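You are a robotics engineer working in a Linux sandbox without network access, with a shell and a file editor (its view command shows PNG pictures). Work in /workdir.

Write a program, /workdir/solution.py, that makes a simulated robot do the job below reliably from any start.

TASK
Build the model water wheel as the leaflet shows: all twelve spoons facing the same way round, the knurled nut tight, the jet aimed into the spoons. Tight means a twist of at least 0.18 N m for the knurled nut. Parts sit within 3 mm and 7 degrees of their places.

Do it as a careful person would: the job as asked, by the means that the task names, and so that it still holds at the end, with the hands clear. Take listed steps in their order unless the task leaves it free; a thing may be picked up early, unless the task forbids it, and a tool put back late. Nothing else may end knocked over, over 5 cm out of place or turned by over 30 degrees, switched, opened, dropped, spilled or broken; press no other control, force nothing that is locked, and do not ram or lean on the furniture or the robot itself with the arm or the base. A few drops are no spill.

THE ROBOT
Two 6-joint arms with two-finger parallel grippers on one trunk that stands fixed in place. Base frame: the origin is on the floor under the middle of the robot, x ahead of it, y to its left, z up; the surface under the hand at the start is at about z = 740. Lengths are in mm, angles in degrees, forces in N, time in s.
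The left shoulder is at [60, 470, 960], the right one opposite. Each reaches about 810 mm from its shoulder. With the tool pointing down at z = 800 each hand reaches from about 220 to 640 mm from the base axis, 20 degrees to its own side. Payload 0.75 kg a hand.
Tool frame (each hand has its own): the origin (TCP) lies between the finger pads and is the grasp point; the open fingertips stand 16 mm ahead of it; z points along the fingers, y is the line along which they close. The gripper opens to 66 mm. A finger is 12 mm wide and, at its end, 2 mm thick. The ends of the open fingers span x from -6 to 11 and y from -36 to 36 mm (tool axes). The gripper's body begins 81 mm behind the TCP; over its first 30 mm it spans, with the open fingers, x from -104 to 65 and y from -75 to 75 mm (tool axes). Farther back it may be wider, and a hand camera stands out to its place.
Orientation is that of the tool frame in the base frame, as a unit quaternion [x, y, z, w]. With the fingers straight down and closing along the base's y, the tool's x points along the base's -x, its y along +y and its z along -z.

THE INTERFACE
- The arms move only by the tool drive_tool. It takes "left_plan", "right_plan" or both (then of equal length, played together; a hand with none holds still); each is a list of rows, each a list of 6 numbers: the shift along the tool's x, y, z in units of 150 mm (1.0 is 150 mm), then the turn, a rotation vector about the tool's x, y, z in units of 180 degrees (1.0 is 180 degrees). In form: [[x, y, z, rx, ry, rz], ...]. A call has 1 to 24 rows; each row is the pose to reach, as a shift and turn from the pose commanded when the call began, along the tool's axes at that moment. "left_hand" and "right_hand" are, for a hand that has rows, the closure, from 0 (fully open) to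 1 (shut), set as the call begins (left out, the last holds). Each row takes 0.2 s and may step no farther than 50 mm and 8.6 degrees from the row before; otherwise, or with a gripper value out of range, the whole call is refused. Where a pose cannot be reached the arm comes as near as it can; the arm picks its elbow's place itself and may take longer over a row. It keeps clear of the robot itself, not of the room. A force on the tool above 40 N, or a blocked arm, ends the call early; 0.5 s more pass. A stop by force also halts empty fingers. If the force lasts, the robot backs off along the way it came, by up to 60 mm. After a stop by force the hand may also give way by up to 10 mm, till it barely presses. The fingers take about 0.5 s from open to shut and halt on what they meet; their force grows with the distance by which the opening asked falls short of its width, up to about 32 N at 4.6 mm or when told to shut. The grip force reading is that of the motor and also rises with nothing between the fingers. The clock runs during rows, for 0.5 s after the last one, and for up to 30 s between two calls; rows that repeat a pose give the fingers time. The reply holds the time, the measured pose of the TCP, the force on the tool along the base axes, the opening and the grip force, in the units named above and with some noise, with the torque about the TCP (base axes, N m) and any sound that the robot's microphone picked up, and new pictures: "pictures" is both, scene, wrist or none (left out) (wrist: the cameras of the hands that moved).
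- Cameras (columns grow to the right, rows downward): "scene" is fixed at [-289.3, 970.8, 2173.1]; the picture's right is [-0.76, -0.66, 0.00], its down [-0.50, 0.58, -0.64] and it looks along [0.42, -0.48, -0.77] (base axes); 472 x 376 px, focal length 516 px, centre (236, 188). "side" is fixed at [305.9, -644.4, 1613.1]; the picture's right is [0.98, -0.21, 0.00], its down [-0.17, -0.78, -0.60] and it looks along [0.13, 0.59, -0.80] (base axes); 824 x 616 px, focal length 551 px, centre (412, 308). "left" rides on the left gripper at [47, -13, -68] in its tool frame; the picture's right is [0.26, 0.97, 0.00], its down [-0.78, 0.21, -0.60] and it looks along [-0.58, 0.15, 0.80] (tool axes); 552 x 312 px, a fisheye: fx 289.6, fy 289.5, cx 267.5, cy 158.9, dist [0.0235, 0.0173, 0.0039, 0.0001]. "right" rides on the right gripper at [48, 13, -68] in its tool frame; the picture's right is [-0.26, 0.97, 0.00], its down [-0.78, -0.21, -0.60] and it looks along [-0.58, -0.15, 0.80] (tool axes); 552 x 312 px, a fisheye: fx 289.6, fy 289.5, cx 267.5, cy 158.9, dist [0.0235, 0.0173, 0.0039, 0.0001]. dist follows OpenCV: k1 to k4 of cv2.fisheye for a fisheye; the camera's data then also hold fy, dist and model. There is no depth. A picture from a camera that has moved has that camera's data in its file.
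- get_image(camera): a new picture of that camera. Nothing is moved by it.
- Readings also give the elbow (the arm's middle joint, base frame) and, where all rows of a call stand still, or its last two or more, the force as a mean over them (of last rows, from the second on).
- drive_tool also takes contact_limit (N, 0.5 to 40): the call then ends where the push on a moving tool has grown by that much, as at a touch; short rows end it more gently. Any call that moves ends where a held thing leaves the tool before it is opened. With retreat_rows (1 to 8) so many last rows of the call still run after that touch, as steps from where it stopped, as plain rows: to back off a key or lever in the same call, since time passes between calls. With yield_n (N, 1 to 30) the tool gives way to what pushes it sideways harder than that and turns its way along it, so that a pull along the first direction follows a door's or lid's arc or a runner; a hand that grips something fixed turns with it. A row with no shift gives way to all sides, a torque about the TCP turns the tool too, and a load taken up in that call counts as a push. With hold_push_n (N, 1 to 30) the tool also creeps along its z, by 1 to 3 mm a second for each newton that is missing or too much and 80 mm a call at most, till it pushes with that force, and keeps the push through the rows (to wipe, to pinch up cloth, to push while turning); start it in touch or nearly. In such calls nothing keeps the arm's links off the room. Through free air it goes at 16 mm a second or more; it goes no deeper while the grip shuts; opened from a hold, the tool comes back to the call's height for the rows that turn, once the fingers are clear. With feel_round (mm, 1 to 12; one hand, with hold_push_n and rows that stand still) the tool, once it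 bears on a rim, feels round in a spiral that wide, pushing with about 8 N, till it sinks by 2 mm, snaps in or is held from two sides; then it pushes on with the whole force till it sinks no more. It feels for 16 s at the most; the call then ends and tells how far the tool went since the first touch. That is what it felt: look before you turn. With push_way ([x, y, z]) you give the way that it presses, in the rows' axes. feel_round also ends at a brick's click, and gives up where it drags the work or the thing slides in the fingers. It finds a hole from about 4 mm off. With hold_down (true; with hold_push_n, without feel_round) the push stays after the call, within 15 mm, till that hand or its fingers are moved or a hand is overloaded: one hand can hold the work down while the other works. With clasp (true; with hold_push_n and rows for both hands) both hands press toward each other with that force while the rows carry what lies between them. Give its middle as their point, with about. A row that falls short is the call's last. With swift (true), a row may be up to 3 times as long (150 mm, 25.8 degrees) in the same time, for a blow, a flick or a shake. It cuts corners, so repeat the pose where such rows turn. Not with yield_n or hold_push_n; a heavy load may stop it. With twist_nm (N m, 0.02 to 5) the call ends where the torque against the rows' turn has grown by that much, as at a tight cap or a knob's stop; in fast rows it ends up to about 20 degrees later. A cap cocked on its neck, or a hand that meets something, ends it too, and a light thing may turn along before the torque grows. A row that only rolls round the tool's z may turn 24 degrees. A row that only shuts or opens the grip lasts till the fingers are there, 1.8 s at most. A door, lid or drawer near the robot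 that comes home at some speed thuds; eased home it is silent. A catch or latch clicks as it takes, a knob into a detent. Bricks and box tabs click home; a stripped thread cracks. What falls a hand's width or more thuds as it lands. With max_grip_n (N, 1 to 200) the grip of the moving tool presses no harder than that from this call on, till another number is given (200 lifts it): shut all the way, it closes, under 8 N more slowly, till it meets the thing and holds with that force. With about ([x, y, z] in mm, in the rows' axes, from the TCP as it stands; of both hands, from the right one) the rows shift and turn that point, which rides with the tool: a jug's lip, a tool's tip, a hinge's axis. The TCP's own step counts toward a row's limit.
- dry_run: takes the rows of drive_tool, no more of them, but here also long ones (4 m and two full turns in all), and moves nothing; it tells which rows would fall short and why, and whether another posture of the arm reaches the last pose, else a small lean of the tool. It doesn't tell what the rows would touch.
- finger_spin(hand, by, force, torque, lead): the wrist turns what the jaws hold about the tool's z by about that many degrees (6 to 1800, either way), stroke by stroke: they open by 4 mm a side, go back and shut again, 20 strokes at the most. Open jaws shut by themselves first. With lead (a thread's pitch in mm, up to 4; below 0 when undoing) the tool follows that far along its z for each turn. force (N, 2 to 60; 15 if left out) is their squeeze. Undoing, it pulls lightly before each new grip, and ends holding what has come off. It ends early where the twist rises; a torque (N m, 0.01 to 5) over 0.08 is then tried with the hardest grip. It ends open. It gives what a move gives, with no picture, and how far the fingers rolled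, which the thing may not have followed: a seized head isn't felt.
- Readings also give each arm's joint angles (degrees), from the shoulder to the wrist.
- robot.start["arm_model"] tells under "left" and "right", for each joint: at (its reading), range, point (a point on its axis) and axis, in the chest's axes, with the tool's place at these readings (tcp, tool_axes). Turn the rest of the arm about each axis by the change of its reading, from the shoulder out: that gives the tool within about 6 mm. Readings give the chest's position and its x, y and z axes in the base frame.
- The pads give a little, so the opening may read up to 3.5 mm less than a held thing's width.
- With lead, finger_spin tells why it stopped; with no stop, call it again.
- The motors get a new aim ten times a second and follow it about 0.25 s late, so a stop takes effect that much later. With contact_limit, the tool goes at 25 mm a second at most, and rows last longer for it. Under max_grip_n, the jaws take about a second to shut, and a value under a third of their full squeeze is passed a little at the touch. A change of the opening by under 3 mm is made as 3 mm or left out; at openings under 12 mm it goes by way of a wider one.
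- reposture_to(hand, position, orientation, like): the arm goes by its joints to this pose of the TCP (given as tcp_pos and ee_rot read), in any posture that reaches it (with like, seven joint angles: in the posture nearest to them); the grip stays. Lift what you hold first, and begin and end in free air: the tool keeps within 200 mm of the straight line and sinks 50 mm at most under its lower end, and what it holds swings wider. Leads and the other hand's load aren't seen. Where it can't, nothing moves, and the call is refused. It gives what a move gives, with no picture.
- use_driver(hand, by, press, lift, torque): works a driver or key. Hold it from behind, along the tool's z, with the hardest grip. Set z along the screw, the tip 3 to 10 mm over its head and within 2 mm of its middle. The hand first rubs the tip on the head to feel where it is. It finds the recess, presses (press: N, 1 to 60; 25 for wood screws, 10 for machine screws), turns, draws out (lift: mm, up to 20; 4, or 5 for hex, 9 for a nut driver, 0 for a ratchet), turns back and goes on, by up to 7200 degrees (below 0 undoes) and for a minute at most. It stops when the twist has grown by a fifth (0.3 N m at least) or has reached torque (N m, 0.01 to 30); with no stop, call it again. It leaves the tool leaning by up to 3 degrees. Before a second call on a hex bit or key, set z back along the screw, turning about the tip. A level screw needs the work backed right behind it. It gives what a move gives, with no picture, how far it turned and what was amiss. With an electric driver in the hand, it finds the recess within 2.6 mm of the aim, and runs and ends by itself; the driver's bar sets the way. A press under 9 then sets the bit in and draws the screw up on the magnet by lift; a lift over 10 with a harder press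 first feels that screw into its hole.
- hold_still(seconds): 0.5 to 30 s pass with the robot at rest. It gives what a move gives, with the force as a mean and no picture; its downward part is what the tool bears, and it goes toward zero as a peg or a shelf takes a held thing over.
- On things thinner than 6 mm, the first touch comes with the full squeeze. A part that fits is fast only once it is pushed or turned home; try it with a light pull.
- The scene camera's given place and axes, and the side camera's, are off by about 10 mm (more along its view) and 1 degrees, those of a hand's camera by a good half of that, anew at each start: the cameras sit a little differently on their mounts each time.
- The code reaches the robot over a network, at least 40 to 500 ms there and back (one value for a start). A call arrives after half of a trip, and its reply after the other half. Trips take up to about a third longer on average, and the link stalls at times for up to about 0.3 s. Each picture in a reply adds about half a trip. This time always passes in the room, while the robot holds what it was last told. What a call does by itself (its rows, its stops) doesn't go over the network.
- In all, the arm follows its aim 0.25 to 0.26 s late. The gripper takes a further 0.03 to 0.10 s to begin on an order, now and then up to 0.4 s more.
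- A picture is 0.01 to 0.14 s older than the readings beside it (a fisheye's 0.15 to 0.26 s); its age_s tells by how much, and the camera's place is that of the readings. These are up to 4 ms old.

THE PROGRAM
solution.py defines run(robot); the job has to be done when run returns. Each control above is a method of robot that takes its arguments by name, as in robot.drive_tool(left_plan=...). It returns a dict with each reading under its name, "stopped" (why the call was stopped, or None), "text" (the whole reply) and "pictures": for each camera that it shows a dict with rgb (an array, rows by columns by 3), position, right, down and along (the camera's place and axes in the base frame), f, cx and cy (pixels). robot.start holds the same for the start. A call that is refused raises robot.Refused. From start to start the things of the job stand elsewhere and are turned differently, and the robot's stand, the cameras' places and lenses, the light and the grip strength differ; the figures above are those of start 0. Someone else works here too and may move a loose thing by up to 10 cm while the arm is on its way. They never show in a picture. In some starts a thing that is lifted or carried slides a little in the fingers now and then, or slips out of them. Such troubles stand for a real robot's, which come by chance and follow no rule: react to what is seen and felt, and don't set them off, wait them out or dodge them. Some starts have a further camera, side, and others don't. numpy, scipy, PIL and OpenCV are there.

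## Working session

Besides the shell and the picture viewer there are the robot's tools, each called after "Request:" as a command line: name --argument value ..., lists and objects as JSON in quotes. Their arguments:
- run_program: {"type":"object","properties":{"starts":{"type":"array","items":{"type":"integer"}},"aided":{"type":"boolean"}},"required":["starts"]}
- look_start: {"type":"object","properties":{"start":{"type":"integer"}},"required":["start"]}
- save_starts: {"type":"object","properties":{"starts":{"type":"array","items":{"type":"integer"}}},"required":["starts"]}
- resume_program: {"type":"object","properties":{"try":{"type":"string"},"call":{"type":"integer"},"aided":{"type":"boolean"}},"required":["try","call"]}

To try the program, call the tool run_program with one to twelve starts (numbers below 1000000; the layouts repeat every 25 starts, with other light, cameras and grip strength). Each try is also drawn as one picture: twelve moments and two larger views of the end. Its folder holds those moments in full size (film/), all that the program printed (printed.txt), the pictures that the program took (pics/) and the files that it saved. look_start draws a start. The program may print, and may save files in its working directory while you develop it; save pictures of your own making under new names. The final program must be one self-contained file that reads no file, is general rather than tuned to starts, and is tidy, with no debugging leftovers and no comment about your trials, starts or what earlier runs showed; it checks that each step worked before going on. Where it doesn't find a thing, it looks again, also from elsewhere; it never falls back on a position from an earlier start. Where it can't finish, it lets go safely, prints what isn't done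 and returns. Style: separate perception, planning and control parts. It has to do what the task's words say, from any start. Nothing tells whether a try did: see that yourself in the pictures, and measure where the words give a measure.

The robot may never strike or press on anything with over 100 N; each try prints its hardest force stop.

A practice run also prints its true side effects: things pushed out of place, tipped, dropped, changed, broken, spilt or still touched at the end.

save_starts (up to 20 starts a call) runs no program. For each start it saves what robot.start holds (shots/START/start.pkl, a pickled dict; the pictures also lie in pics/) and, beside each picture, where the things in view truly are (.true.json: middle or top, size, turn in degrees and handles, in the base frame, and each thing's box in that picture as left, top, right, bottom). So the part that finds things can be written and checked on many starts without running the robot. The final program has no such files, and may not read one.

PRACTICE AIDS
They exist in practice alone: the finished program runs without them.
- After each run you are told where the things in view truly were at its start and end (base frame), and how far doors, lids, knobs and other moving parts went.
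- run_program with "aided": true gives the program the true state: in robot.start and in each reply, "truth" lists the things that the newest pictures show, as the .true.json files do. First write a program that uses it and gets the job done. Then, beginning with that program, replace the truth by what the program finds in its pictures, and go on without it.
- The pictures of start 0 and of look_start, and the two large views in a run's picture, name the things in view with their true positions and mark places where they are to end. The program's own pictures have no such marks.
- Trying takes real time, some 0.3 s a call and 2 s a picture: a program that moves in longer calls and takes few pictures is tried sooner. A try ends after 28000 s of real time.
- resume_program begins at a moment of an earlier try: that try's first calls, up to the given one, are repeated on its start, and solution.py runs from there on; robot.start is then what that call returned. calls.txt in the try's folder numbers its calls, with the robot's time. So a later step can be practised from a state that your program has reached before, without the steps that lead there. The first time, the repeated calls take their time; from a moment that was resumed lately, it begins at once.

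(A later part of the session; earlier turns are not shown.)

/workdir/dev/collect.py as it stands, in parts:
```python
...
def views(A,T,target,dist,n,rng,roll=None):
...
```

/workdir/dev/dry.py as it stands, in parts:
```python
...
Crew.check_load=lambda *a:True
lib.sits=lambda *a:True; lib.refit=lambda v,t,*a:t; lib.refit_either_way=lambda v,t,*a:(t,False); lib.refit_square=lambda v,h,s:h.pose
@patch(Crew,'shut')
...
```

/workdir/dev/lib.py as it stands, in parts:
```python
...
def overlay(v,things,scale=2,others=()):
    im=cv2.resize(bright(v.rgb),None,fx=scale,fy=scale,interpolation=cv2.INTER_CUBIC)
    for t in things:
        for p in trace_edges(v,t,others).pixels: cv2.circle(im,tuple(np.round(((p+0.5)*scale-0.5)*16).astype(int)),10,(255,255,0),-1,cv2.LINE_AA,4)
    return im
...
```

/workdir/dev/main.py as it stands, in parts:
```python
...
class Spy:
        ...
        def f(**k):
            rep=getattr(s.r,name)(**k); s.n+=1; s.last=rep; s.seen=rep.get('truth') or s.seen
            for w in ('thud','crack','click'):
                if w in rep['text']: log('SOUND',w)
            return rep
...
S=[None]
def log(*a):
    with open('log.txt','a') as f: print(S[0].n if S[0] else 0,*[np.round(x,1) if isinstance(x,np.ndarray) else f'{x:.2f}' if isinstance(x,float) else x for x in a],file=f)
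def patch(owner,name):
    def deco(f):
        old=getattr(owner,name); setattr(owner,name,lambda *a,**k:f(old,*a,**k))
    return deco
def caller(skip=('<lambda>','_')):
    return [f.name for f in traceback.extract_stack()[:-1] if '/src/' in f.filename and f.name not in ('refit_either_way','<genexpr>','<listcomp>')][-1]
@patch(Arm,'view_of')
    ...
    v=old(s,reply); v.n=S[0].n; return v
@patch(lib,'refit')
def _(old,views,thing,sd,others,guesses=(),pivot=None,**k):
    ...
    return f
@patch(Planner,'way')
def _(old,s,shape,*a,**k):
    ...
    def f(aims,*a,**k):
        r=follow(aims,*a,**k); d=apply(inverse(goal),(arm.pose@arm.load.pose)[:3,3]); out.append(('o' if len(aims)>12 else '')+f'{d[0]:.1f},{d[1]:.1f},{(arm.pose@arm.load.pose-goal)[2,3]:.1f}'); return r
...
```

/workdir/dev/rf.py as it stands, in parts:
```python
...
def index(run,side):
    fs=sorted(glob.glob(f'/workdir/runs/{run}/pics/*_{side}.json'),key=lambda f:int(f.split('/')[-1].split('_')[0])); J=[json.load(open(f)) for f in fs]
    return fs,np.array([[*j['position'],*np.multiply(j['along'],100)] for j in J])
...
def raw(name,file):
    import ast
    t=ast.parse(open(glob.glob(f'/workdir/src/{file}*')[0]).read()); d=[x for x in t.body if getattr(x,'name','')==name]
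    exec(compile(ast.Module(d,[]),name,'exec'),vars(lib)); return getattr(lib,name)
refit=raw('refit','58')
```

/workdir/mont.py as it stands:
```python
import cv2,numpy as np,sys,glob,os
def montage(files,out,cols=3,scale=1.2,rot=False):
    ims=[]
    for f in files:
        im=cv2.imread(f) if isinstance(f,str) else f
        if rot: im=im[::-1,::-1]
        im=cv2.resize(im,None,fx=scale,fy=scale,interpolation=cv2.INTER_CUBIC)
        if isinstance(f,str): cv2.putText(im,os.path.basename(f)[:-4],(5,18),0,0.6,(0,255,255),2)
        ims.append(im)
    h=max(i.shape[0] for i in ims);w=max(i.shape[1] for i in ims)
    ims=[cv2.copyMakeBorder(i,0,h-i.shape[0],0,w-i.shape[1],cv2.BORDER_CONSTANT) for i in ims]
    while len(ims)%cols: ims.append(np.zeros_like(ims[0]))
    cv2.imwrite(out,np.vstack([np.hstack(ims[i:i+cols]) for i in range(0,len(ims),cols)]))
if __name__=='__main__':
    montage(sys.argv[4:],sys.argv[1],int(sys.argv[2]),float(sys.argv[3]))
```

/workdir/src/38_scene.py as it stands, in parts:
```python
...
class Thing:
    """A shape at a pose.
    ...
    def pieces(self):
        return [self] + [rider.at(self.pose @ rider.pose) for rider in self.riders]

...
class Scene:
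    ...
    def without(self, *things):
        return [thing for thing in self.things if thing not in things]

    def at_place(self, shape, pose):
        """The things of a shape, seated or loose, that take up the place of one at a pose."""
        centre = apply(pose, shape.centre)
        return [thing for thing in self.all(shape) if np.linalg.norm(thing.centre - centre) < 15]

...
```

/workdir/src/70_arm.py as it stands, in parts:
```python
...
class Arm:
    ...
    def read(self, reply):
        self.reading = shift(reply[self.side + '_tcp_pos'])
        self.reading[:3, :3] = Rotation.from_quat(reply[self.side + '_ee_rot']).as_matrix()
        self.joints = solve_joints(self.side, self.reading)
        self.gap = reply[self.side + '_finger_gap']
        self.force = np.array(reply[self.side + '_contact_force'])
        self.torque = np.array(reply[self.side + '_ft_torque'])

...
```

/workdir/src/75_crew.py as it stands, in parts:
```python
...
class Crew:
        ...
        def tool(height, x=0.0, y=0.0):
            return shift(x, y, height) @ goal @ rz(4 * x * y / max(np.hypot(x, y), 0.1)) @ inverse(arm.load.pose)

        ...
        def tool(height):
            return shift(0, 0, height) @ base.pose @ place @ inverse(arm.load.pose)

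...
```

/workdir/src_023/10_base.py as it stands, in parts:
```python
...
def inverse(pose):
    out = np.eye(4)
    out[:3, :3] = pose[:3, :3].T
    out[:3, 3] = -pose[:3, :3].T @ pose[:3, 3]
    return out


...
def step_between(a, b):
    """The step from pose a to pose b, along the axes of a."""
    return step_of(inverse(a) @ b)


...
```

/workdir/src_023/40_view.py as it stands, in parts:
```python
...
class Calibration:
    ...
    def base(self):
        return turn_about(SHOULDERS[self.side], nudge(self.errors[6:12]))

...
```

```bash
cd /workdir; cat src/64*.py src/62*.py
```

```text
# ----------------------------------------------------------------------------------------------------------------
# Planning: which hand takes a part how, and passes it on where
# ----------------------------------------------------------------------------------------------------------------

OTHER = {LEFT: RIGHT, RIGHT: LEFT}
STAND_OFF, LIFT, HOVER = 30.0, 30.0, 14.0
PASS_COST, SHORTLIST = 4.0, 24
LEAST_ROOM, TIGHT_ROOM = 1.8, 0.3
MOST_DRAW = 42.0

# Where hands may meet: the cost, x and y from the axle, and the height over the table.
MEETING_PLACES = ((0, -90, 170, 90), (0.3, -90, 170, 130), (0.6, -130, 110, 130), (1, -120, -150, 130), (1.5, -130, 0, 170))
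ALL_TURNS = np.array([nudge(np.r_[0, 0, 0, turn])
                      for turn in Rotation.random(1500, np.random.default_rng(0)).as_rotvec(degrees=True)])

# A hand and its grip; meeting is the pose at which it gets the part from the other hand.
Hold = namedtuple('Hold', 'side grip meeting askew', defaults=(None, STRAIGHT))
Way = namedtuple('Way', 'cost holds')
Stroke = namedtuple('Stroke', 'cost side grip headings')


def backed(tool, times=1):
    return tool @ shift(0, 0, -times * STAND_OFF)


def arrival(part, hold):
    """The pose of the tool at which the fingers shut on a part."""
    return part.pose @ hold.grip.pose @ hold.askew


def reach_costs(calibration, *poses):
    """The cost of postures; each of the sets of poses has to be within reach."""
    joints = [calibration.rough_joints(some) for some in poses]
    room = np.min([joint_room(some) for some in joints], 0)
    elbow, twist = np.nan_to_num(joints[0][..., 2]), np.nan_to_num(joints[0][..., 3])
    costs = 3 * np.exp(-np.maximum(room, 0) / 7) + 2 * np.exp((LEAST_JOINTS[2] - elbow) / 25) + (twist / 90) ** 2
    return np.where(room > 2, costs, np.inf)


def squeeze_costs(room, least=LEAST_ROOM):
    return np.where(room > least, 4 * np.exp((least - np.maximum(room, least)) / 1.5), np.inf)


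@cache
def swept_points(width, gap):
    return np.r_[approach_points(gap), finger_points(width)].astype(np.float32)


# Where room is tight, the sloping backs of the fingers may rub by so much, for each of the swept points.
RUB = np.clip(abs(swept_points(0, 0)[:, 1]) - 1.4, 0, 2.5) * (swept_points(0, 0)[:, 2] > 0)


def grip_points(grips):
    """For each grip, the points (in the part's frame) that the hand takes up as it comes and shuts."""
    return np.array([apply(grip.pose, swept_points(grip.width, grip.gap)) for grip in grips], np.float32)


@cache
def askew_grips(shape):
    """For each way of coming askew, the grips of a shape as the hand then comes, with what that costs."""
    found = []
    for askew in ASKEW:
        grips = [grip._replace(pose=grip.pose @ askew) for grip in grips_of(shape)]
        room = shape.distances(grip_points([grip._replace(width=grip.gap) for grip in grips])).min(1)
        extras = squeeze_costs(room, TIGHT_ROOM) + np.linalg.norm(step_of(askew)[3:]) / 20
        found.append([grip._replace(cost=grip.cost + extra) for grip, extra in zip(grips, extras)])
    return found


def shortlist(costs, count=SHORTLIST):
    return [k for k in np.argsort(costs)[:count] if np.isfinite(costs[k])]


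def cheapest(ways):
    return sorted(ways, key=lambda way: way.cost)


def pair_costs(grip, others):
    """How hard it is for two hands to have a part at once, the one by this grip and the other by each of those."""
    costs = np.full(len(others), np.inf)
    apart = [k for k, other in enumerate(others) if angle_between(grip.pose[:3, 2], other.pose[:3, 2]) > 55]
    if apart:
        hand = hand_things(grip.pose, grip.gap) + hand_things(grip.pose, grip.width)[1:]
        costs[apart] = squeeze_costs(distances_to(hand, grip_points([others[k] for k in apart])).min(1), 2.0)
    return costs


def joined(heads, tails):
    """For each way of one hold, the best of the tails to which it can pass the part."""
    found = []
    for side in OTHER:
        own = [way for way in heads if way.holds[0].side == side]
        fitting = [way for way in tails if way.holds[0].side != side][:SHORTLIST]
        if own and fitting:
            costs = np.array([tail.cost + pair_costs(tail.holds[0].grip, [way.holds[0].grip for way in own]) for tail in fitting])
            found += [Way(way.cost + PASS_COST + costs[best, k], way.holds + fitting[best].holds)
                      for k, (way, best) in enumerate(zip(own, costs.argmin(0))) if np.isfinite(costs[best, k])]
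    return cheapest(found)


class Planner:
    """Finds the ways by which parts get from where they are into their seats."""

    def __init__(self, scene, calibrations):
        self.scene, self.calibrations = scene, calibrations

    def room_costs(self, poses, grips, things, least=LEAST_ROOM, rub=0.0):
        """For the hand with each grip on the part at each pose. It may come close to what is under it."""
        if not len(grips):
            return np.zeros(0)
        room = self.scene.room(apply_each(poses, grip_points(grips)) + 1.3 * UP, things)
        return squeeze_costs((room + rub).min(1), least)

    def pick_costs(self, side, part, grips, tight=False):
        tools = part.pose @ np.array([grip.pose for grip in grips])
        costs = reach_costs(self.calibrations[side], tools, backed(tools), shift(0, 0, LIFT) @ tools)
        costs += [grip.cost for grip in grips] + 2 * (1 + tools[:, 2, 2]) + 12 * tight * abs(tools[:, 2, 1])
        costs[tools[:, 2, 2] > -0.4] = np.inf
        some = np.flatnonzero(np.isfinite(costs))
        costs[some] += self.room_costs(part.pose, [grips[k] for k in some], self.scene.without(part),
                                       *((TIGHT_ROOM, RUB) if tight else ()))
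        return costs

    def picks(self, part, sides, tight):
        """The ways of one hold by which a part can be taken from where it lies, with good room or tight."""
        grips, ways = grips_of(part.shape), []
        for side in sides:
            costs = np.array([self.pick_costs(side, part, some, True) for some in askew_grips(part.shape)]
                             if tight else [self.pick_costs(side, part, grips)])
            ways += [Way(cost, (Hold(side, grip, askew=ASKEW[k]),))
                     for grip, cost, k in zip(grips, costs.min(0), costs.argmin(0)) if np.isfinite(cost)]
        return cheapest(ways)

    def in_turn(self, parts):
        """Some loose parts: those on the wheel first, then the easiest to take; those last on which another lies."""
        def cost(part):
            above = apply(part.pose, part.shape.outline) + np.multiply.outer([4, 9, 16, 25], UP)[:, None]
            covered = distances_to([other for other in parts if other is not part], above).min() < 0.5
            ease = min([way.cost for way in self.picks(part, OTHER, False)], default=50)
            return ease + 200 * covered - 100 * self.scene.on_wheel(part)
        return sorted(parts, key=cost)

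    def goal_costs(self, side, shape, grips, goals):
        """For each goal and grip, the cost of the arm's postures while it seats the part."""
        tools = goals[:, None] @ np.array([grip.pose for grip in grips])
        hovering = shift(0, 0, seat_of(shape).entry + HOVER) @ tools
        costs = reach_costs(self.calibrations[side], tools, hovering, backed(tools))
        costs[tools[..., 2, 2] > -0.45] = np.inf
        camera_low = np.maximum(-tools[..., 2, 0], 0)
        costs += [root_cost(grip) for grip in grips] if shape is SPOON else 8 * camera_low
        some = np.isfinite(costs)
        costs[some] += np.maximum(0, 12 - self.scene.off_leaflet(apply_each(tools[some], PALM.corners)).min(-1))
        return costs

    def nearest_goal(self, side, joints, shape, grip, goals):
        """The number of the goal that suits a grip, and the arm's present joints, best."""
        lengths = travel(joints, self.calibrations[side].rough_joints(goals @ grip.pose))
        return np.argmin(self.goal_costs(side, shape, [grip], goals)[:, 0] + np.nan_to_num(lengths) / 250)

    def seated(self, ways, shape, goals, things, least=LEAST_ROOM):
        """Those of some ways of one hold that can end in a seat (taken or not), with that added to their costs."""
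        found, things = [], [thing for thing in things if thing not in self.scene.seated(shape)]
        for side in OTHER:
            own = [way for way in ways if way.holds[0].side == side]
            if own:
                costs = self.goal_costs(side, shape, [way.holds[0].grip for way in own], goals)
                best, costs = costs.argmin(0), costs.min(0)
                some = np.flatnonzero(np.isfinite(costs))
                costs[some] += self.room_costs(goals[best[some]], [own[k].holds[0].grip for k in some], things, least)
                found += [Way(way.cost + cost, way.holds) for way, cost in zip(own, costs) if np.isfinite(cost)]
        return cheapest(found)

    def meeting(self, shape, grips, things):
        """The cost of the best pose of a part at which the hands can have it by these grips (by side), and the pose."""
        stand = self.scene.stand
        middle = np.mean([apply(grip.pose, PINCH) for grip in grips.values()], 0)
        points = np.concatenate([apply(grip.pose, hand_points(grip.gap)) for grip in grips.values()] + [shape.outline])
        best = (np.inf, None)
        for extra, x, y, height in MEETING_PLACES:
            if extra < best[0] - 1:
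                place = shift(max(stand.place[0] + x, 340), stand.place[1] + y, TABLE + height)
                poses = place @ ALL_TURNS @ shift(-middle)
                costs = extra + sum(reach_costs(self.calibrations[side], poses @ grip.pose, poses @ backed(grip.pose, 2))
                                    for side, grip in grips.items())
                some = np.array(shortlist(costs, 16), int)
                for k in some[self.scene.room(apply_each(poses[some], points), things).min(1) > ROUTE_ROOM][:1]:
                    best = min(best, (costs[k], poses[k]), key=lambda item: item[0])
        return best

    def met(self, way, shape, things):
        """The way with a place for each of its passes."""
        cost, holds = way.cost, way.holds[:1]
        for giver, taker in zip(way.holds, way.holds[1:]):
            extra, pose = self.meeting(shape, {giver.side: giver.grip, taker.side: taker.grip}, things)
            cost, holds = cost + 0.5 * extra, holds + (taker._replace(meeting=pose),)
        return Way(cost, holds)

    def way(self, shape, firsts, goals, things, least=LEAST_ROOM):
        """The best way from one of the first holds to one of the goals, with up to two passes; or None."""
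        if not len(goals):
            return None
        found, tails = self.seated(firsts, shape, goals, things, least)[:1], None
        spare = [Way(grip.cost, (Hold(side, grip),)) for side in OTHER for grip in grips_of(shape)]
        for passes in (1, 2):
            if not firsts or found and found[0].cost < firsts[0].cost + passes * (PASS_COST + 2):
                break
            tails = self.seated(spare, shape, goals, things) if tails is None else joined(spare, tails)
            met = (self.met(way, shape, things) for way in joined(firsts, tails)[:SHORTLIST])
            found = cheapest(found + list(itertools.islice((way for way in met if np.isfinite(way.cost)), 3)))
        return found[0] if found else None

    def way_from_table(self, part, goals, sides=tuple(OTHER)):
        things = self.scene.without(part)
        ways = (self.way(part.shape, self.picks(part, sides, tight), goals, things) for tight in (False, True))
        return next(filter(None, ways), None)

    def way_from_hand(self, side, shape, grip, goals):
        return self.way(shape, [Way(0.0, (Hold(side, grip),))], goals, self.scene.things, least=-1.0)

    def stroke(self, side, grips, frame, things, most):
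        """The grip, and the headings from first to last, of a long clockwise turn of a frame about its z; or None."""
        step, calibration = 5, self.calibrations[side]
        headings = np.arange(720, 0, -step)
        turns = frame @ np.array([rz(angle) for angle in headings[:360 // step]])
        found = []
        for grip in grips:
            joints = calibration.rough_joints(turns @ grip.pose)
            costs = reach_costs(calibration, turns @ grip.pose, turns @ backed(grip.pose))
            free = (joint_room(joints) > 6) & (abs(joints - np.roll(joints, 1, 0)).max(1) < 3 * step)
            free[free] = self.scene.room(apply_each(turns[free] @ grip.pose, hand_points(grip.gap)), things).min(1) > 9
            costs[~free] = np.inf
            for count in range(7, most // step + 2, 6):
                means = np.lib.stride_tricks.sliding_window_view(np.tile(costs, 2), count).mean(1)[:len(turns)]
                first = means.argmin()
                found.append(Stroke(means[first] + grip.cost - count * step / 30, side, grip, headings[first:first + count]))
        return min((stroke for stroke in found if np.isfinite(stroke.cost)), key=lambda stroke: stroke.cost, default=None)

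    def wheel_turn(self, hold, slots, free):
        """By how many slots the wheel should be turned (anticlockwise), for a hold to get at its free slots."""
        costs = self.goal_costs(hold.side, SPOON, [hold.grip], slots)[:, 0]
        handy = costs < costs.min() + 1.2
        if handy[free].any():
            return 0
        return max(range(-SLOTS // 2, SLOTS // 2), key=lambda count: (handy & np.roll(free, count)).sum() - abs(count) / 9)

    def steadyings(self, side):
        """The best grips by which a hand can keep the wheel from turning, each with its cost and its spoon."""
        grips = pinches(shift(32, 0, 0) @ rx(180), STEM_WIDTH, (-45, -55), (1.0,))
        found = []
        for spoon in self.scene.seated(SPOON):
            tools = spoon.pose @ np.array([grip.pose for grip in grips])
            costs = (reach_costs(self.calibrations[side], tools, backed(tools))
                     + self.room_costs(spoon.pose, grips, self.scene.without(spoon)))
            found += [(cost, spoon, grip) for cost, grip in zip(costs, grips) if np.isfinite(cost)]
        return sorted(found, key=lambda item: item[0])[:12]

    def tightening(self, nut):
        """The best stroke to turn the nut, with the spoon and the grip by which the other hand holds; or None."""
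        found = []
        for side in OTHER:
            for cost, spoon, grip in self.steadyings(OTHER[side]):
                holder = hand_things(spoon.pose @ grip.pose, grip.gap)
                stroke = self.stroke(side, NUT_GRIPS, shift(nut.place), holder, 120)
                found += [(stroke.cost + 0.4 * cost, stroke, spoon, grip)] if stroke else []
        return min(found, key=lambda item: item[0])[1:] if found else None

    def stand_shift(self, stand, home):
        """The shift of the stand, not far from its home, after which a hand will get at the socket; None if none helps."""
        ways = [Way(0.0, (Hold(side, grip),)) for side in OTHER for grip in grips_of(NOZZLE)]

        def cost(move):
            pose = shift(move) @ stand.pose
            wheel = Thing(WHEEL, pose @ seat_of(HUB).poses[0])
            found = self.seated(ways, NOZZLE, pose @ seat_of(NOZZLE).poses, [stand.at(pose), wheel], TIGHT_ROOM)
            return found[0].cost if found else np.inf

        moves = [home + apply(rz(veer), [-MOST_DRAW, 0, 0]) - stand.place for veer in range(-20, 21, 10)]
        moves = [move for move in moves if np.linalg.norm(move) < MOST_DRAW + 5
                 and distances_to(self.scene.without(stand), apply(stand.pose, STAND.outline) + move).min() > 2]
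        best = min(moves, key=cost, default=None)
        return best if moves and cost(np.zeros(3)) > cost(best) + 3 else None

    def resting_pose(self, side, load, points):
        """A pose of the tool at which its load lies low on a free, flat spot; or None. The points are those of both."""
        radius = load.shape.radius + 20
        disc = np.concatenate([np.c_[circle(share * radius), np.zeros(24)] for share in (0, 0.4, 0.7, 1)])
        (x0, y0), (x1, y1) = self.scene.bounds + [[radius + 40], [-radius - 40]]
        spots = np.mgrid[x0:x1:15, y0:y1:15, TABLE:TABLE + MAT + 1:MAT].reshape(3, -1).T
        room = self.scene.room(spots[:, None] + disc + 6 * UP, self.scene.things)
        spots = spots[(abs(room - 6) < 2).all(1)]
        turns = ALL_TURNS[ALL_TURNS[:, 2, 2] < -0.4] @ shift(-load.centre)
        lows = apply_each(turns, points)[..., 2].min(1)
        handy = SHOULDERS[side] + [380, 100 * INWARD[side], 0]
        for spot in sorted(spots, key=lambda point: np.linalg.norm((point - handy)[:2]))[:40]:
            poses = np.array([shift(spot - low * UP) for low in lows]) @ turns
            for k in shortlist(reach_costs(self.calibrations[side], poses, backed(poses)) - lows / 2, 8):
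                if self.scene.room(apply(poses[k], points) + 4 * UP, self.scene.things).min() > 2:
                    return poses[k]
        return None
# ----------------------------------------------------------------------------------------------------------------
# Planning: grips and seats
# ----------------------------------------------------------------------------------------------------------------

PINCH = np.array([3.6, 0.0, 15.15])

# pose is that of the tool in the part's frame; gap is how far the fingers open to come and to go.
Grip = namedtuple('Grip', 'pose width gap cost')

# Where room is tight, the hand may come tilted or to one side of its grip: the part gives way as the fingers shut.
STRAIGHT = np.eye(4)
ASKEW = [turn_about(PINCH - 2 * UP, rx(tilt)) @ shift(0, aside, 0)
         for tilt, aside in itertools.product((0, -15, 15, -30, 30), (0, -1.5, 1.5, -3, 3))]

# A part goes down into its seat from so high (entry) above one of the poses, which are in the frame of the base.
Seat = namedtuple('Seat', 'base poses entry')


def opening_for(width):
    return float(np.clip(width + 9, 14, FULL_GAP))


def pinches(frame, width, leans, depths, cost=0.0):
    """Grips that close along the frame's y, with the fingertips so deep beyond its origin."""
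    return [Grip(frame @ ry(lean) @ rz(roll) @ shift(UP * depth - PINCH), width, opening_for(width),
                 cost + (wrap(lean, 180) / 60) ** 2 + 0.2 * (max(depths) - depth))
            for lean, roll, depth in itertools.product(leans, (0, 180), depths)]


def round_pinches(height, width, leans, depths, step=20, cost=0.0):
    return [grip for yaw in range(0, 360, step)
            for grip in pinches(shift(0, 0, height) @ rz(yaw) @ rx(180), width, leans, depths, cost)]


# Grips to turn the nut, to turn the hub by its sleeve, and to draw the stand by its axle; each in that thing's frame.
NUT_GRIPS = pinches(rx(180), 44.8, range(0, 41, 10), (1.5,))
SLEEVE_GRIPS = pinches(shift(0, 0, 44) @ rx(180), 23.6, range(0, 41, 10), (3.0,))
AXLE_GRIPS = round_pinches(55, 11.8, (15, 30), (3.0,))


def spoon_grips():
    grips, leans = [], range(-45, 46, 15)
    for x in (4, 9, 14, 20, 26, 32, 37):
        cost = ((x - 26) / 35) ** 2
        for turn in (90, 270):
            grips += pinches(shift(x, 0, 0) @ rx(turn), STEM_HEIGHT, leans, (2.5, 0.5), cost)
        for turn in (0, 180):
            grips += pinches(shift(x, 0, 0) @ rx(turn), 12 if x == 4 else STEM_WIDTH, leans, (2.5, -2.0), cost)
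    return grips


def nozzle_grips():
    return (pinches(shift(0, 0, 16) @ rx(180), 25, range(0, 360, 10), (5.0, -3.0))
            + pinches(shift(0, 0, 6.4) @ rx(90), 44.8, range(0, 360, 20), (3.0,), 0.5)
            + [grip for yaw in (0, 90) for grip in pinches(shift(0, 0, -10) @ rz(yaw), 18.1, range(-100, 101, 20), (2.0,), 0.5)])


def approach_points(gap):
    """Points of the hand, and of the way of its fingertips as it comes."""
    tips = FINGER_RINGS[0] - UP * np.arange(5, 36, 5)[:, None, None]
    return np.concatenate([hand_points(gap)] + [apply(pose, tips[:, :4].reshape(-1, 3)) for pose in finger_poses(gap)])


@cache
def grips_of(shape):
    """The grips of a shape in which the hand meets it with the fingertips alone."""
    upright, any_way = range(0, 61, 15), range(0, 181, 15)
    grips = {WASHER: lambda: round_pinches(0, 40, any_way, (2.0, 0.0)),
             NUT: lambda: round_pinches(0, 44.8, any_way, (3.0, 0.5)),
             PULLEY: lambda: round_pinches(0, 54, any_way, (5.0,)),
             COVER: lambda: round_pinches(10, 47.6, upright, (2.5, 0.0)),
             HUB: lambda: round_pinches(60, 16.5, upright, (4.0,), 90) + round_pinches(44, 23.6, upright, (3.0,), cost=1.0),
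             SPOON: spoon_grips, NOZZLE: nozzle_grips}[shape]()
    return [grip for grip in grips if shape.distances(apply(grip.pose, approach_points(grip.gap))).min() > 2
            and shape.distances(apply(grip.pose, finger_points(grip.width))).min() > -0.7]


@cache
def seat_of(shape):
    def level(height, step, flips=(0, 180)):
        return np.array([shift(0, 0, height) @ rz(yaw) @ rx(flip) for yaw in range(0, 360, step) for flip in flips])

    slots = [rz(360 / SLOTS * k) @ shift(ROOT_RADIUS, 0, SLOT_FLOOR + STEM_HEIGHT / 2) for k in range(SLOTS)]
    return {WASHER: Seat(STAND, level(BOSS_TOP + WASHER_HEIGHT / 2, 15), AXLE_TOP - BOSS_TOP),
            HUB: Seat(STAND, level(BOSS_TOP + WASHER_HEIGHT, 15, [0]), AXLE_TOP - BOSS_TOP - WASHER_HEIGHT),
            SPOON: Seat(HUB, np.array(slots), DRUM_TOP - SLOT_FLOOR),
            COVER: Seat(HUB, level(DRUM_TOP, 15, [0]), HUB_TOP - DRUM_TOP),
            NUT: Seat(HUB, level(THREAD_START + NUT_HEIGHT / 2, 15), HUB_TOP - THREAD_START),
            PULLEY: Seat(HUB, level(THREAD_TOP + PULLEY_HEIGHT / 2, 90), HUB_TOP - THREAD_TOP),
            NOZZLE: Seat(STAND, np.array([shift(*SOCKET, SOCKET_TOP + 0.6) @ rz(-90)]), PEG_LENGTH)}[shape]


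def root_cost(grip):
    """How far a grip of a spoon is from one that leaves the root free, and in the camera's sight."""
    tip, along = apply(grip.pose, PINCH), grip.pose[:3, 2]
    if not (19 < tip[0] < 41 and tip[2] < 4.5 and along[2] < -0.6):
        return np.inf
    return ((tip[0] - 26) / 7) ** 2 + 0.5 * max(tip[2] + 1, 0) + 10 * max(along[0] + 0.15, 0) + 12 * (grip.pose[0, 0] > 0)
```

```bash
cd /workdir; cat src/50*.py; cat dev/lib.py
```

```text
# ----------------------------------------------------------------------------------------------------------------
# Perception: finding things
# ----------------------------------------------------------------------------------------------------------------

GOOD_MERIT, FAIR_MERIT = 0.8, 0.66
HOME_SD = np.array([1.5, 1, 1, 1.5, 1.5, 1.5])


def ramp(values, low, high):
    return np.clip((values - low) / (high - low), 0, 1)


def glare(colours):
    return 0.6 * ramp(colours[..., 0], 0.35, 0.55)


def brass(colours):
    return np.maximum(ramp(colours[..., 2], 0.02, 0.16) * ramp(colours[..., 1], 0.55, 0.35), glare(colours))


def copper(colours):
    return np.maximum(ramp(colours[..., 1], 0.15, 0.4) * ramp(colours[..., 2], -0.3, -0.15), 0.7 * glare(colours))


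def red_paint(colours):
    return ramp(colours[..., 1], 0.35, 0.7) * ramp(colours[..., 2], 0.0, -0.15)


def dark_wood(colours):
    return ramp(colours[..., 1], 0.0, 0.15) * ramp(colours[..., 1], 0.7, 0.5) * ramp(colours[..., 2], 0.05, -0.05)


def pale_wood(colours):
    return (ramp(colours[..., 1], -0.02, -0.12) * ramp(colours[..., 1], -0.45, -0.35) * ramp(colours[..., 0], -0.45, -0.15)
            * ramp(colours[..., 2], -0.3, -0.22) * ramp(colours[..., 2], 0.08, 0.0))


def turned(poses, step, span=360):
    return [rz(yaw) @ pose for pose in poses for yaw in range(0, span, step)]


def leaning(angle):
    return [rz(yaw) @ rx(angle) @ rz(-yaw) for yaw in range(0, 360, 45)]


# How a shape is told: its colour, the heights of its middle, the ways it may lie, and the turns that look alike.
Looks = namedtuple('Looks', 'tint heights rests twins')
RING_RESTS = [rx(0), *leaning(25), *turned([rx(90)], 20, 180)]
LOOKS = {
    HUB: Looks(dark_wood, (19, 31), turned([rx(0)], 5, 30), turned([rx(0)], 30, 90)),
    COVER: Looks(red_paint, (6, 16), [rx(0), *leaning(15)], [rx(0), turn_about(8 * UP, rx(180))]),
    WASHER: Looks(copper, (8, 13, 18, 25), RING_RESTS, [rx(0)]),
    NOZZLE: Looks(copper, (18, 29, 40, 51), turned([rx(90), rx(-90), *[ry(a) for a in range(0, 360, 30)]], 20),
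                  [turn_about(15 * UP, turn) for turn in (rx(90), rx(-90), *turned([rx(0), rx(180)], 90))]),
    PULLEY: Looks(pale_wood, (18, 23, 28, 35), RING_RESTS, turned([rx(0)], 22, 80)),
    SPOON: Looks(brass, (7, 13, 19, 25, 31), turned([rx(-90), rx(0), rx(180)], 10), [rx(a) for a in (0, 90, 180, 270)]),
    NUT: Looks(brass, (12, 17, 22, 29), RING_RESTS, [rx(0)])}


class Chart:
    """Views laid on a level plane and averaged: their colours, a tint, and their edges as doubled angles."""

    def __init__(self, views, z, bounds, cell, tint=None):
        (x0, y0), (x1, y1) = bounds
        self.points = np.moveaxis(np.mgrid[x0:x1:cell, y0:y1:cell, z:z + 1][..., 0], 0, -1).astype(np.float32)
        self.cell = cell
        sums = np.zeros(self.points.shape[:2] + (7,), np.float32)
        for view in views:
            reach = 1.5 * (view.place[2] - z)
            first, last = (np.maximum((view.place[:2] + r - bounds[0]) / cell, 0).astype(int) for r in (-reach, reach))
            window = slice(first[0], last[0]), slice(first[1], last[1])
            points = self.points[window]
            if min(points.shape[:2]) < 5:
                continue
            pixels = view.pixels(points)
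            weight = cv2.erode(sample(view.free, pixels, cv2.INTER_NEAREST), np.ones((5, 5)))
            if weight.any():
                weight = weight * np.square(np.square(unit(points - view.place)[..., 2]))
                colours = view.colours(sample(cv2.GaussianBlur(view.rgb, (0, 0), 0.45 * cell), pixels))
                gx, gy = (cv2.Sobel(colours, -1, 1 - a, a, scale=1 / 8) for a in (1, 0))
                edges = np.dstack([dot(gx, gx) - dot(gy, gy), 2 * dot(gx, gy)])
                edges /= np.hypot(edges[..., :1], edges[..., 1:]) + 0.05 ** 2
                sums[window] += np.dstack([colours, edges, tint(colours) if tint else 0 * weight, np.ones_like(weight)]) * weight[..., None]
        self.seen = sums[..., 6] > 0.1
        self.colours = sums[..., :3] / (sums[..., 6:] + 1e-6)
        self.layers = cv2.split(sums[..., 3:6] / (sums[..., 6:] + 0.1))


def stencil(shape, pose, cell, half):
    """What a shape looks like from above, to go with the layers of a chart."""
    ids, across = shape.edges(apply(inverse(pose), 2000 * UP))
    outline, (ax, ay, _) = apply(pose, shape.points[ids]), (across @ pose[:3, :3].T).T
    kernels = []
    for points, values in ((outline, ax * ax - ay * ay), (outline, 2 * ax * ay), (apply(pose, shape.skin), 0.6)):
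        kernel = np.zeros((2 * half + 1,) * 2, np.float32)
        np.add.at(kernel, tuple(np.round(points[:, :2] / cell).astype(int).T + half), values)
        kernels.append(cv2.GaussianBlur(kernel, (3, 3), 0.6) / len(points))
    return kernels


def proposals(charts, shape, rests, count, apart):
    """The best places for a shape in any of these orientations; no two are both near and turned alike."""
    found, cell, (rows, cols) = [], charts[0].cell, charts[0].seen.shape
    half = int(shape.radius / cell) + 2
    size = [fft.next_fast_len(max(length, half + 1) + half, True) for length in (rows, cols)]
    spectra = fft.rfft2([chart.layers for chart in charts], size)
    for rest in rests:
        centred = rest @ shift(-shape.centre)
        product = spectra * fft.rfft2(stencil(shape, centred, cell, half), size).conj()
        scores = np.roll(fft.irfft2(product.sum(1), size), half, (1, 2))[:, :rows, :cols]
        best = scores.max(0)
        peaks = np.argwhere(best == cv2.dilate(best, np.ones((int(2 * apart / cell) + 1,) * 2)))
        for x, y in peaks[np.argsort(-best[tuple(peaks.T)])[:count]]:
            found.append((best[x, y], Thing(shape, shift(charts[scores[:, x, y].argmax()].points[x, y]) @ centred)))
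    kept = []
    for score, thing in sorted(found, key=lambda item: -item[0]):
        if not any(np.linalg.norm((thing.centre - other.centre)[:2]) < apart and alike(thing, other) for _, other in kept):
            kept.append((score, thing))
            if len(kept) == count:
                break
    return kept


def alike(a, b):
    """Whether two things of one shape are turned much the same way."""
    return all(angle_between(a.pose[:3, axis], b.pose[:3, axis]) < 35 for axis in ((0, 2) if a.shape is NOZZLE else (0,)))


def best_views(views, point, count):
    """Those views that show a point best."""
    around = point + 20 * np.array([[1, 0, 0], [-1, 0, 0], [0, 1, 0], [0, -1, 0], [0, 0, 0]])
    merits = [view.shows(view.pixels(around)).mean() ** 2 * (view.place - point)[2] / np.square(view.place - point).sum()
              for view in views]
    return [views[k] for k in np.argsort(merits)[::-1][:count] if merits[k] > 0]


def edge_support(views, thing, others, slack):
    return np.concatenate([[0.0]] + [support(view, trace, slack) for view, trace in trace_all(views, thing, others, 300)])


def edge_share(views, thing, others=(), slack=1.0):
    """How much of a thing's edges the views bear out."""
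    values = edge_support(views, thing, others, slack)
    return values.sum() / (len(values) + 10)


def tint_share(views, thing, tint, others):
    """How much of a thing has a colour in the views."""
    points, values = apply(thing.pose, thing.shape.outline), [[0.0]]
    for view in views:
        pixels = view.pixels(points + 0.1 * (thing.centre - points))
        seen = view.shows(pixels) & unhidden(view, thing, points, [*others, *thing.pieces()])
        values.append(tint(view.colours(sample(view.rgb, pixels)[None]))[0, seen])
    return np.concatenate(values).mean()


def merit(views, thing, others=(), slack=1.0):
    tint = tint_share(views, thing, LOOKS[thing.shape].tint, others) if thing.shape in LOOKS else 0.7
    return edge_share(views, thing, others, slack) + 0.4 * tint


def overlap(thing, others):
    """How much of a thing lies in the space that other parts take."""
    parts = [other for other in others if other.shape in LOOKS]
    return (distances_to(parts, apply(thing.pose, thing.shape.inner)) < 1.0).mean()


def unrest(thing, others):
    """What speaks against a loose thing's pose: it hangs in the air, is sunk in, or is a spoon on its bowl's rim."""
    points = apply(thing.pose, thing.shape.skin)
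    gap = min(points[:, 2].min() - TABLE, distances_to(others, points).min())
    return 0.025 * np.clip(max(gap - 3, -gap - 1.5), 0, 8) + 0.04 * (thing.shape is SPOON and thing.pose[2, 1] > 0.8)


def find_landmark(views, shape, bounds):
    """The rack, the tray or the stand, flat on the table."""
    chart = Chart(views, TABLE + (19 if shape is STAND else MAT), np.array(bounds), 4.0)
    found = []
    for _, guess in proposals([chart], shape, turned([rx(0)], 3, 180), 3, 20):
        near = best_views(views, guess.centre, 8)
        for yaw in (0, 90, 180, 270):
            pose = shift(*guess.centre[:2], TABLE) @ rz(heading(guess.pose[:2, 0]) + yaw)
            thing = align(near, Thing(shape, pose), FLAT_SD, (7, 5, 3), pivot=pose, most=250)
            found.append((edge_share(near, thing, slack=2.0), thing))
    return max(found, key=lambda item: item[0])[1]


def find_leaflet(views, rack, tray):
    """The leaflet, which leans behind the gap between the mats."""
    guess = Thing(LEAFLET, shift(195, 0, 0) @ shift((rack.place + tray.place) / 2))
    near = [view for y in (-200, 0, 200) for view in best_views(views, guess.place + [0, y, 20], 4)]
    moves = level_moves(guess.place, range(-36, 37, 6), range(-72, 73, 6), range(-12, 13, 2))
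    pose = moves[edge_scores(near, guess, moves).argmax()] @ guess.pose
    return align(near, guess.at(pose), FLAT_SD, (5, 3, 2), pivot=pose)


def settle(views, guess, others):
    """The best fit near a guess, among the ways of lying that look alike from above."""
    near, sd = best_views(views, guess.centre, 6), np.array([8, 8, 8, 15, 15, 15])
    tries = [align(near[:4], guess.at(guess.pose @ twin), sd, (6, 4, 2.4), most=120) for twin in LOOKS[guess.shape].twins]
    tries = sorted(tries, key=lambda thing: 0.5 * unrest(thing, others) - merit(near[:4], thing, slack=1.5))[:2]
    tries = [align(near, thing, sd, (2.4, 1.5, 1.2), others, most=200) for thing in tries]
    for thing in tries:
        thing.merit = merit(near, thing, others) - unrest(thing, others)
    return best_of(tries)


def best_of(things):
    return max(things, key=lambda thing: thing.merit)


def at_home(views, shape, scene, bounds):
    """Fits for things of a shape at the free places, within bounds, where the kit keeps them."""
    fits = []
    for guess in [Thing(shape, mat.pose @ pose) for mat in scene.things for pose in HOMES.get((shape, mat.shape), ())]:
        if (np.clip(guess.centre[:2], *bounds) == guess.centre[:2]).all() and overlap(guess, scene.things) < 0.3:
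            near = best_views(views, guess.centre, 6)
            fits.append(align(near, guess, HOME_SD, (2.4, 1.5, 1.2), scene.things, most=200))
            fits[-1].merit = merit(near, fits[-1], scene.things)
    return fits


def windows(views, shape, scene, known, bounds, raised):
    """Parts of the table that have the colour of a shape and are not taken by a known thing; the likeliest first."""
    looks = LOOKS[shape]
    charts = [Chart(views, TABLE + raised + looks.heights[end], bounds, 4.0, looks.tint) for end in (0, -1)]
    tint = np.maximum(*(chart.layers[2] for chart in charts)) * (scene.off_leaflet(charts[0].points) > -15)
    for thing in known:
        if thing.shape in LOOKS and not (raised and thing.shape in (HUB, COVER)):
            cells = np.round((apply(thing.pose, thing.shape.outline)[:, 1::-1] - bounds[0, ::-1]) / 4).astype(np.int32)
            cv2.fillConvexPoly(tint, cv2.convexHull(cells), 0)
    size = int(min(shape.radius, 50) / 5) | 1
    tint = cv2.blur(tint, (size, size))
    labels, _ = ndimage.label(cv2.dilate(np.uint8(tint > 0.22), np.ones((size, size))))
    margin = np.array([[-0.8], [0.8]]) * shape.radius
    return [bounds[0] + 4 * np.array([[x.start, y.start], [x.stop, y.stop]]) + margin
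            for x, y in sorted(ndimage.find_objects(labels), key=lambda box: -tint[box].max())]


def find(views, shape, scene, count=1, bounds=None, raised=0.0):
    """Up to so many things of a shape that the scene does not have yet. They may lie raised above the table."""
    looks, known, found = LOOKS[shape], scene.things, []
    bounds = scene.bounds if bounds is None else np.clip(bounds, *scene.bounds)
    fits = at_home(views, shape, scene, bounds)
    while len(found) < count:
        wanted, guesses, tried = count - len(found), [], 0
        for window in windows(views, shape, scene, known + found, bounds, raised)[:wanted + 4]:
            charts = [Chart(views, TABLE + raised + height, window, 2.0, looks.tint) for height in looks.heights]
            guesses += proposals(charts, shape, looks.rests, 2 * wanted + 8, 12)
        for _, guess in sorted(guesses, key=lambda item: -item[0]):
            good = [thing for thing in fits if thing.merit > GOOD_MERIT + 0.03]
            if tried < 2 * wanted + 8 and overlap(guess, known + found + good) < 0.3:
                fits.append(settle(views, guess, known + found))
                tried += 1
        for thing in sorted(fits, key=lambda fit: -fit.merit):
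            if thing.merit > FAIR_MERIT and len(found) < count and overlap(thing, known + found) < 0.15:
                found.append(thing)
        if len(found) == count - wanted:
            break
        fits = []
    return found
import sys,glob,pickle,time,json,os
sys.path[:0]=['/workdir/dev','/workdir']
for _f in sorted(glob.glob('/workdir/src/*.py')): exec(compile(open(_f).read(),_f,'exec'))
from mont import montage
np.set_printoptions(suppress=True,linewidth=200,precision=2)
def load_survey(s):
    f=sorted(glob.glob(f'/workdir/runs/*_start{s}/survey.pkl'))[-1]; out,mounts=pickle.load(open(f,'rb'))
    C={k:Calibration(k,m) for k,m in mounts.items()}
    V=[View(o['picture'],C[o['side']],o['joints'],o['gap']) for o in out]
    return V,C,out
def bright(rgb,g=0.75): return (255*(rgb[...,::-1]/255.)**g).astype(np.uint8)
def overlay(v,things,scale=2,others=()):
    im=cv2.resize(bright(v.rgb),None,fx=scale,fy=scale,interpolation=cv2.INTER_CUBIC)
    for t in things:
        for p in trace_edges(v,t,others).pixels: cv2.circle(im,tuple(np.round(((p+0.5)*scale-0.5)*16).astype(int)),10,(255,255,0),-1,cv2.LINE_AA,4)
    return im
def closeup(v,things,P,half,size=400,others=(),draw=True):
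    z=unit(P-v.place); x=unit(np.cross(v.pose[:3,1],z)); y=np.cross(z,x); g=np.linspace(-half,half,size)
    m=v.pixels(P+g[None,:,None]*x+g[:,None,None]*y).astype(np.float32)
    im=bright(cv2.remap(v.rgb,m,None,cv2.INTER_LANCZOS4))
    for t in things if draw else ():
        d=trace_edges(v,t,others).points-v.place; d=d*(np.linalg.norm(P-v.place)/(d@z))[:,None]
        for p in (np.c_[d@x,d@y]+half)/(2*half)*(size-1): cv2.circle(im,tuple(np.round(p*16).astype(int)),12,(255,255,0),-1,cv2.LINE_AA,4)
    return im
def mosaic(V,z=750,step=1.5,xr=(200,760),yr=(-620,620)):
    x,y=np.meshgrid(np.arange(xr[1],xr[0],-step),np.arange(yr[1],yr[0],-step),indexing='ij'); P=np.stack([x,y,0*x+z],-1); acc=0;n=0
    for v in V:
        px=v.pixels(P); d=P-v.place; w=v.shows(px)*(-unit(d)[...,2])**6; acc=acc+sample(v.rgb,px)*w[...,None]; n=n+w
    return bright(acc/(n[...,None]+1e-9))
def load_cal(s):
    V,C,out=load_survey(s); e,P=pickle.load(open(f'/workdir/v/cal{s}.pkl','rb'))
    for k in C: C[k].errors,C[k].wood=e[k]
    for v in V: v.locate()
    W=[Thing(a,p) for a,p in zip((RACK,TRAY,STAND),P)]
    T={}
    for o in out:
        for t in o['truth']: T[(t['name'],tuple(t['centre'])) if 'spoon' in t['name'] else t['name']]=t
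    return V,C,W,T
SH={k.name:k for k in(RACK,TRAY,STAND,*LOOKS)}
def load_leaf(s): return Thing(LEAFLET,pickle.load(open(f'/workdir/v/leaf{s}.pkl','rb')))
def load_scene(s):
    V,C,W,T=load_cal(s); K=[Thing(SH[n],p) for n,p in pickle.load(open(f'/workdir/v/things{s}.pkl','rb'))]
    sc=Scene(); sc.furnish(*K[:3],load_leaf(s)); sc.things+=K[3:]; return V,C,sc,Planner(sc,C)
```

```bash
cd /workdir; python3 - <<'E'
import re
s=open('dev/main.py').read()
a=s.index("@patch(lib,'refit')"); b=s.index("@patch(Planner,'way')")
new='''DEPTH=[0]
def record(tag,views,thing,f,others,t,extra='',sd=None):
    st=np.r_[f.centre-thing.centre,step_between(thing.pose,f.pose)[3:]]
    log(' ',tag,thing.shape.name,views[-1].calibration.side[0],len(views),'m',float(f.merit),st,extra,f'{time.process_time()-t:.1f}s')
    if not glob.glob(f'o{S[0].n:04d}_{tag}_{thing.shape.name}*'): cv2.imwrite(f'o{S[0].n:04d}_{tag}_{thing.shape.name}.jpg',overlay(views[-1],f.pieces(),1.5,[o for o in others if o is not thing]),[1,80])
    with open('refits.pkl','ab') as o: pickle.dump((S[0].n,tag,views,thing,sd,list(others),None,f),o)
def deep(old,*a,**k):
    DEPTH[0]+=1
    try: return old(*a,**k)
    finally: DEPTH[0]-=1
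LAST=[None]
@patch(lib,'refit')
def _(old,views,thing,sd,others,pivot=None):
    t=time.process_time(); f=old(views,thing,sd,others,pivot); LAST[0]=f
    if not DEPTH[0]: record(caller().replace('refit_',''),views,thing,f,others,t,sd=sd)
    return f
@patch(lib,'refit_loose')
def _(old,views,part,scene):
    t=time.process_time(); f=deep(old,views,part,scene); record('loose',views,part,f,scene.without(part),t); return f
@patch(lib,'refit_held')
def _(old,view,shape,grip,others):
    t=time.process_time(); f=deep(old,view,shape,grip,others); bare=copy.copy(view); bare.blinds=[]
    record('held',[bare],Thing(shape,view.tool@inverse(grip.pose)),f,others,t,f'gap {view.gap:.1f}',sd=grip); return f
@patch(lib,'either_way')
def _(old,views,part,fit,others):
    t=time.process_time(); top=not DEPTH[0]; f,lead=deep(old,views,part,fit,others); LAST[0]=lead
    if top: record('offered',views,part,f,others,t,f'lead {lead:.0f}')
    return f,lead
@patch(lib,'refit_seated')
def _(old,views,shape,goal,scene):
    t=time.process_time(); f,lead=deep(old,views,shape,goal,scene); record('seated',views,Thing(shape,goal),f,scene.without(*scene.at_place(shape,goal)),t,f'lead {LAST[0]:.0f}'+' OFF'*bool(lead==-np.inf)); return f,lead
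@patch(lib,'refit_base')
def _(old,views,base,scene):
    t=time.process_time(); p=deep(old,views,base,scene); f=LAST[0]
    if p is not None: m=f.merit; f=f.at(p); f.merit=m
    record('base',views,base.at(base.pose),f,scene.without(base),t,'LOST'*(p is None)); return p
@patch(lib,'filled_slots')
def _(old,signs,before):
    r=old(signs,before); pic=lambda b:''.join('.X'[int(x)] for x in b)
    if (r!=before).any() or (signs*(2*r-1)<-0.2).any(): log('  CENSUS',pic(before),pic(r),signs)
    return r
'''
s=s[:a]+new+s[b:]
s=s.replace("f.name not in ('refit_either_way','<genexpr>','<listcomp>')","f.name not in ('<genexpr>','<listcomp>')")
open('dev/main.py','w').write(s)
s=open('dev/rf.py').read()
s=s.replace("refit=raw('refit','58')","for _n in ('refit','refit_loose','refit_held','either_way','refit_seated','refit_base','filled_slots'): globals()[_n]=raw(_n,'58')")
open('dev/rf.py','w').write(s)
s=open('dev/dry.py').read()
s=s.replace("lib.sits=lambda *a:True; lib.refit=lambda v,t,*a:t; lib.refit_either_way=lambda v,t,*a:(t,False);","lib.refit_seated=lambda v,sh,g,s:(Thing(sh,g),np.inf); lib.refit=lambda v,t,*a:t; lib.either_way=lambda v,t,*a:(t,np.inf);")
open('dev/dry.py','w').write(s)
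E
export OMP_NUM_THREADS=1 OPENBLAS_NUM_THREADS=1; cd dev; (timeout 560 python3 dry.py 0 1 2 3 4 5 6 7 8 9 10 11 > /tmp/d1.txt 2>&1 &) ; timeout 560 python3 dry.py 12 13 14 15 16 17 18 19 20 21 22 23 24 > /tmp/d2.txt 2>&1; cat /tmp/d1.txt /tmp/d2.txt
```

```text
0 53s calls 778 rows 7154 pics 210 turns 3 
1 47s calls 790 rows 7509 pics 214 turns 6 
2 18s calls 661 rows 6296 pics 186 turns 3 
3 34s calls 698 rows 6605 pics 192 turns 3 
4 38s calls 718 rows 6813 pics 198 turns 3 
5 37s calls 720 rows 6658 pics 202 turns 4 
6 29s calls 691 rows 6533 pics 197 turns 4 !TILT cover 28
7 34s calls 704 rows 6829 pics 196 turns 4 
8 33s calls 683 rows 6587 pics 190 turns 4 
9 18s calls 662 rows 6112 pics 188 turns 2 
10 24s calls 803 rows 8012 pics 292 turns 1 ! fit the nozzle: no nozzle is to be seen; !FAILED fit the nozzle
11 36s calls 711 rows 6641 pics 199 turns 3 
12 33s calls 702 rows 6609 pics 195 turns 3 
13 36s calls 726 rows 6841 pics 200 turns 4 
14 29s calls 716 rows 6471 pics 202 turns 4 
15 50s calls 708 rows 6578 pics 199 turns 4 
16 46s calls 780 rows 7303 pics 212 turns 4 ! draw [-39.5  14.4   0. ] [-39.1  14.2   0. ]
17 21s calls 693 rows 6421 pics 195 turns 3 
18 28s calls 715 rows 6690 pics 200 turns 5 
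19 47s calls 755 rows 6939 pics 204 turns 3 
20 40s calls 756 rows 6988 pics 204 turns 3 
21 25s calls 692 rows 6351 pics 195 turns 3 
22 29s calls 784 rows 7230 pics 211 turns 3 ! draw [-39.5 -14.4   0. ] [-39.1 -14.3   0. ]
23 18s calls 667 rows 6213 pics 188 turns 2 
24 18s calls 751 rows 7560 pics 282 turns 2 ! fit spoon 12: no spoon is to be seen; !FAILED fit spoon 12
```

```bash
cd /workdir; cat dev/t30.py; ls runs/023_start3 | sed 's/^o[0-9]*_//' | sort | uniq -c | sort -rn | head -30
```

```text
from rf import *
PADDLE=Shape('paddle',[block(24,STEM_WIDTH,-6.9,6.9,31.4,spacing=2),SPOON.solids[-1]],SPOON.cell)
LOOKS[PADDLE]=LOOKS[SPOON]
R=[]
for s in map(int,sys.argv[1:]):
    for n,tag,views,thing,sd,others,pivot,f in refits(f'023_start{s}',lambda n,tag,t:tag=='base' and t.shape is HUB):
        riders=[r.at(f.pose@r.pose) for r in f.riders]
        allth=riders+[o for o in others]
        if any(r.shape is COVER for r in riders): continue
        poses=f.pose@seat_of(SPOON).poses; pad=[Thing(PADDLE,p) for p in poses]; hub=Thing(HUB,f.pose)
        bel=[any(t.shape is SPOON and np.linalg.norm(t.place-p[:3,3])<8 for t in allth) for p in poses]
        row=[]
        for p in pad:
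            e=edge_support(views,p,[hub]+pad,1.5); 
            row.append((len(e)-1,e.sum()/len(e),tint_share(views,p,[hub]+pad)))
        R.append((s,n,len(views),bool(f.riders),bel,np.array(row)))
pickle.dump(R,open(f'v/census{sys.argv[1]}.pkl','wb'))
     64 held_spoon.jpg
     49 base_hub.jpg
     28 loose_spoon.jpg
     18 pass_over_spoon.jpg
     15 check_nut_nut.jpg
     13 sits_spoon.jpg
     10 base_stand.jpg
      3 held_washer.jpg
      3 held_pulley.jpg
      3 held_nut.jpg
      3 held_nozzle.jpg
      3 held_hub.jpg
      3 held_cover.jpg
      2 loose_washer.jpg
      2 loose_pulley.jpg
      2 loose_nut.jpg
      2 loose_nozzle.jpg
      2 loose_hub.jpg
      2 loose_cover.jpg
      1 truth530.pkl
      1 truth480.pkl
      1 truth47.pkl
      1 truth385.pkl
      1 truth281.pkl
      1 truth164.pkl
      1 truth151.pkl
      1 square_square.jpg
      1 solution.py
      1 sits_washer.jpg
      1 sits_pulley.jpg
```

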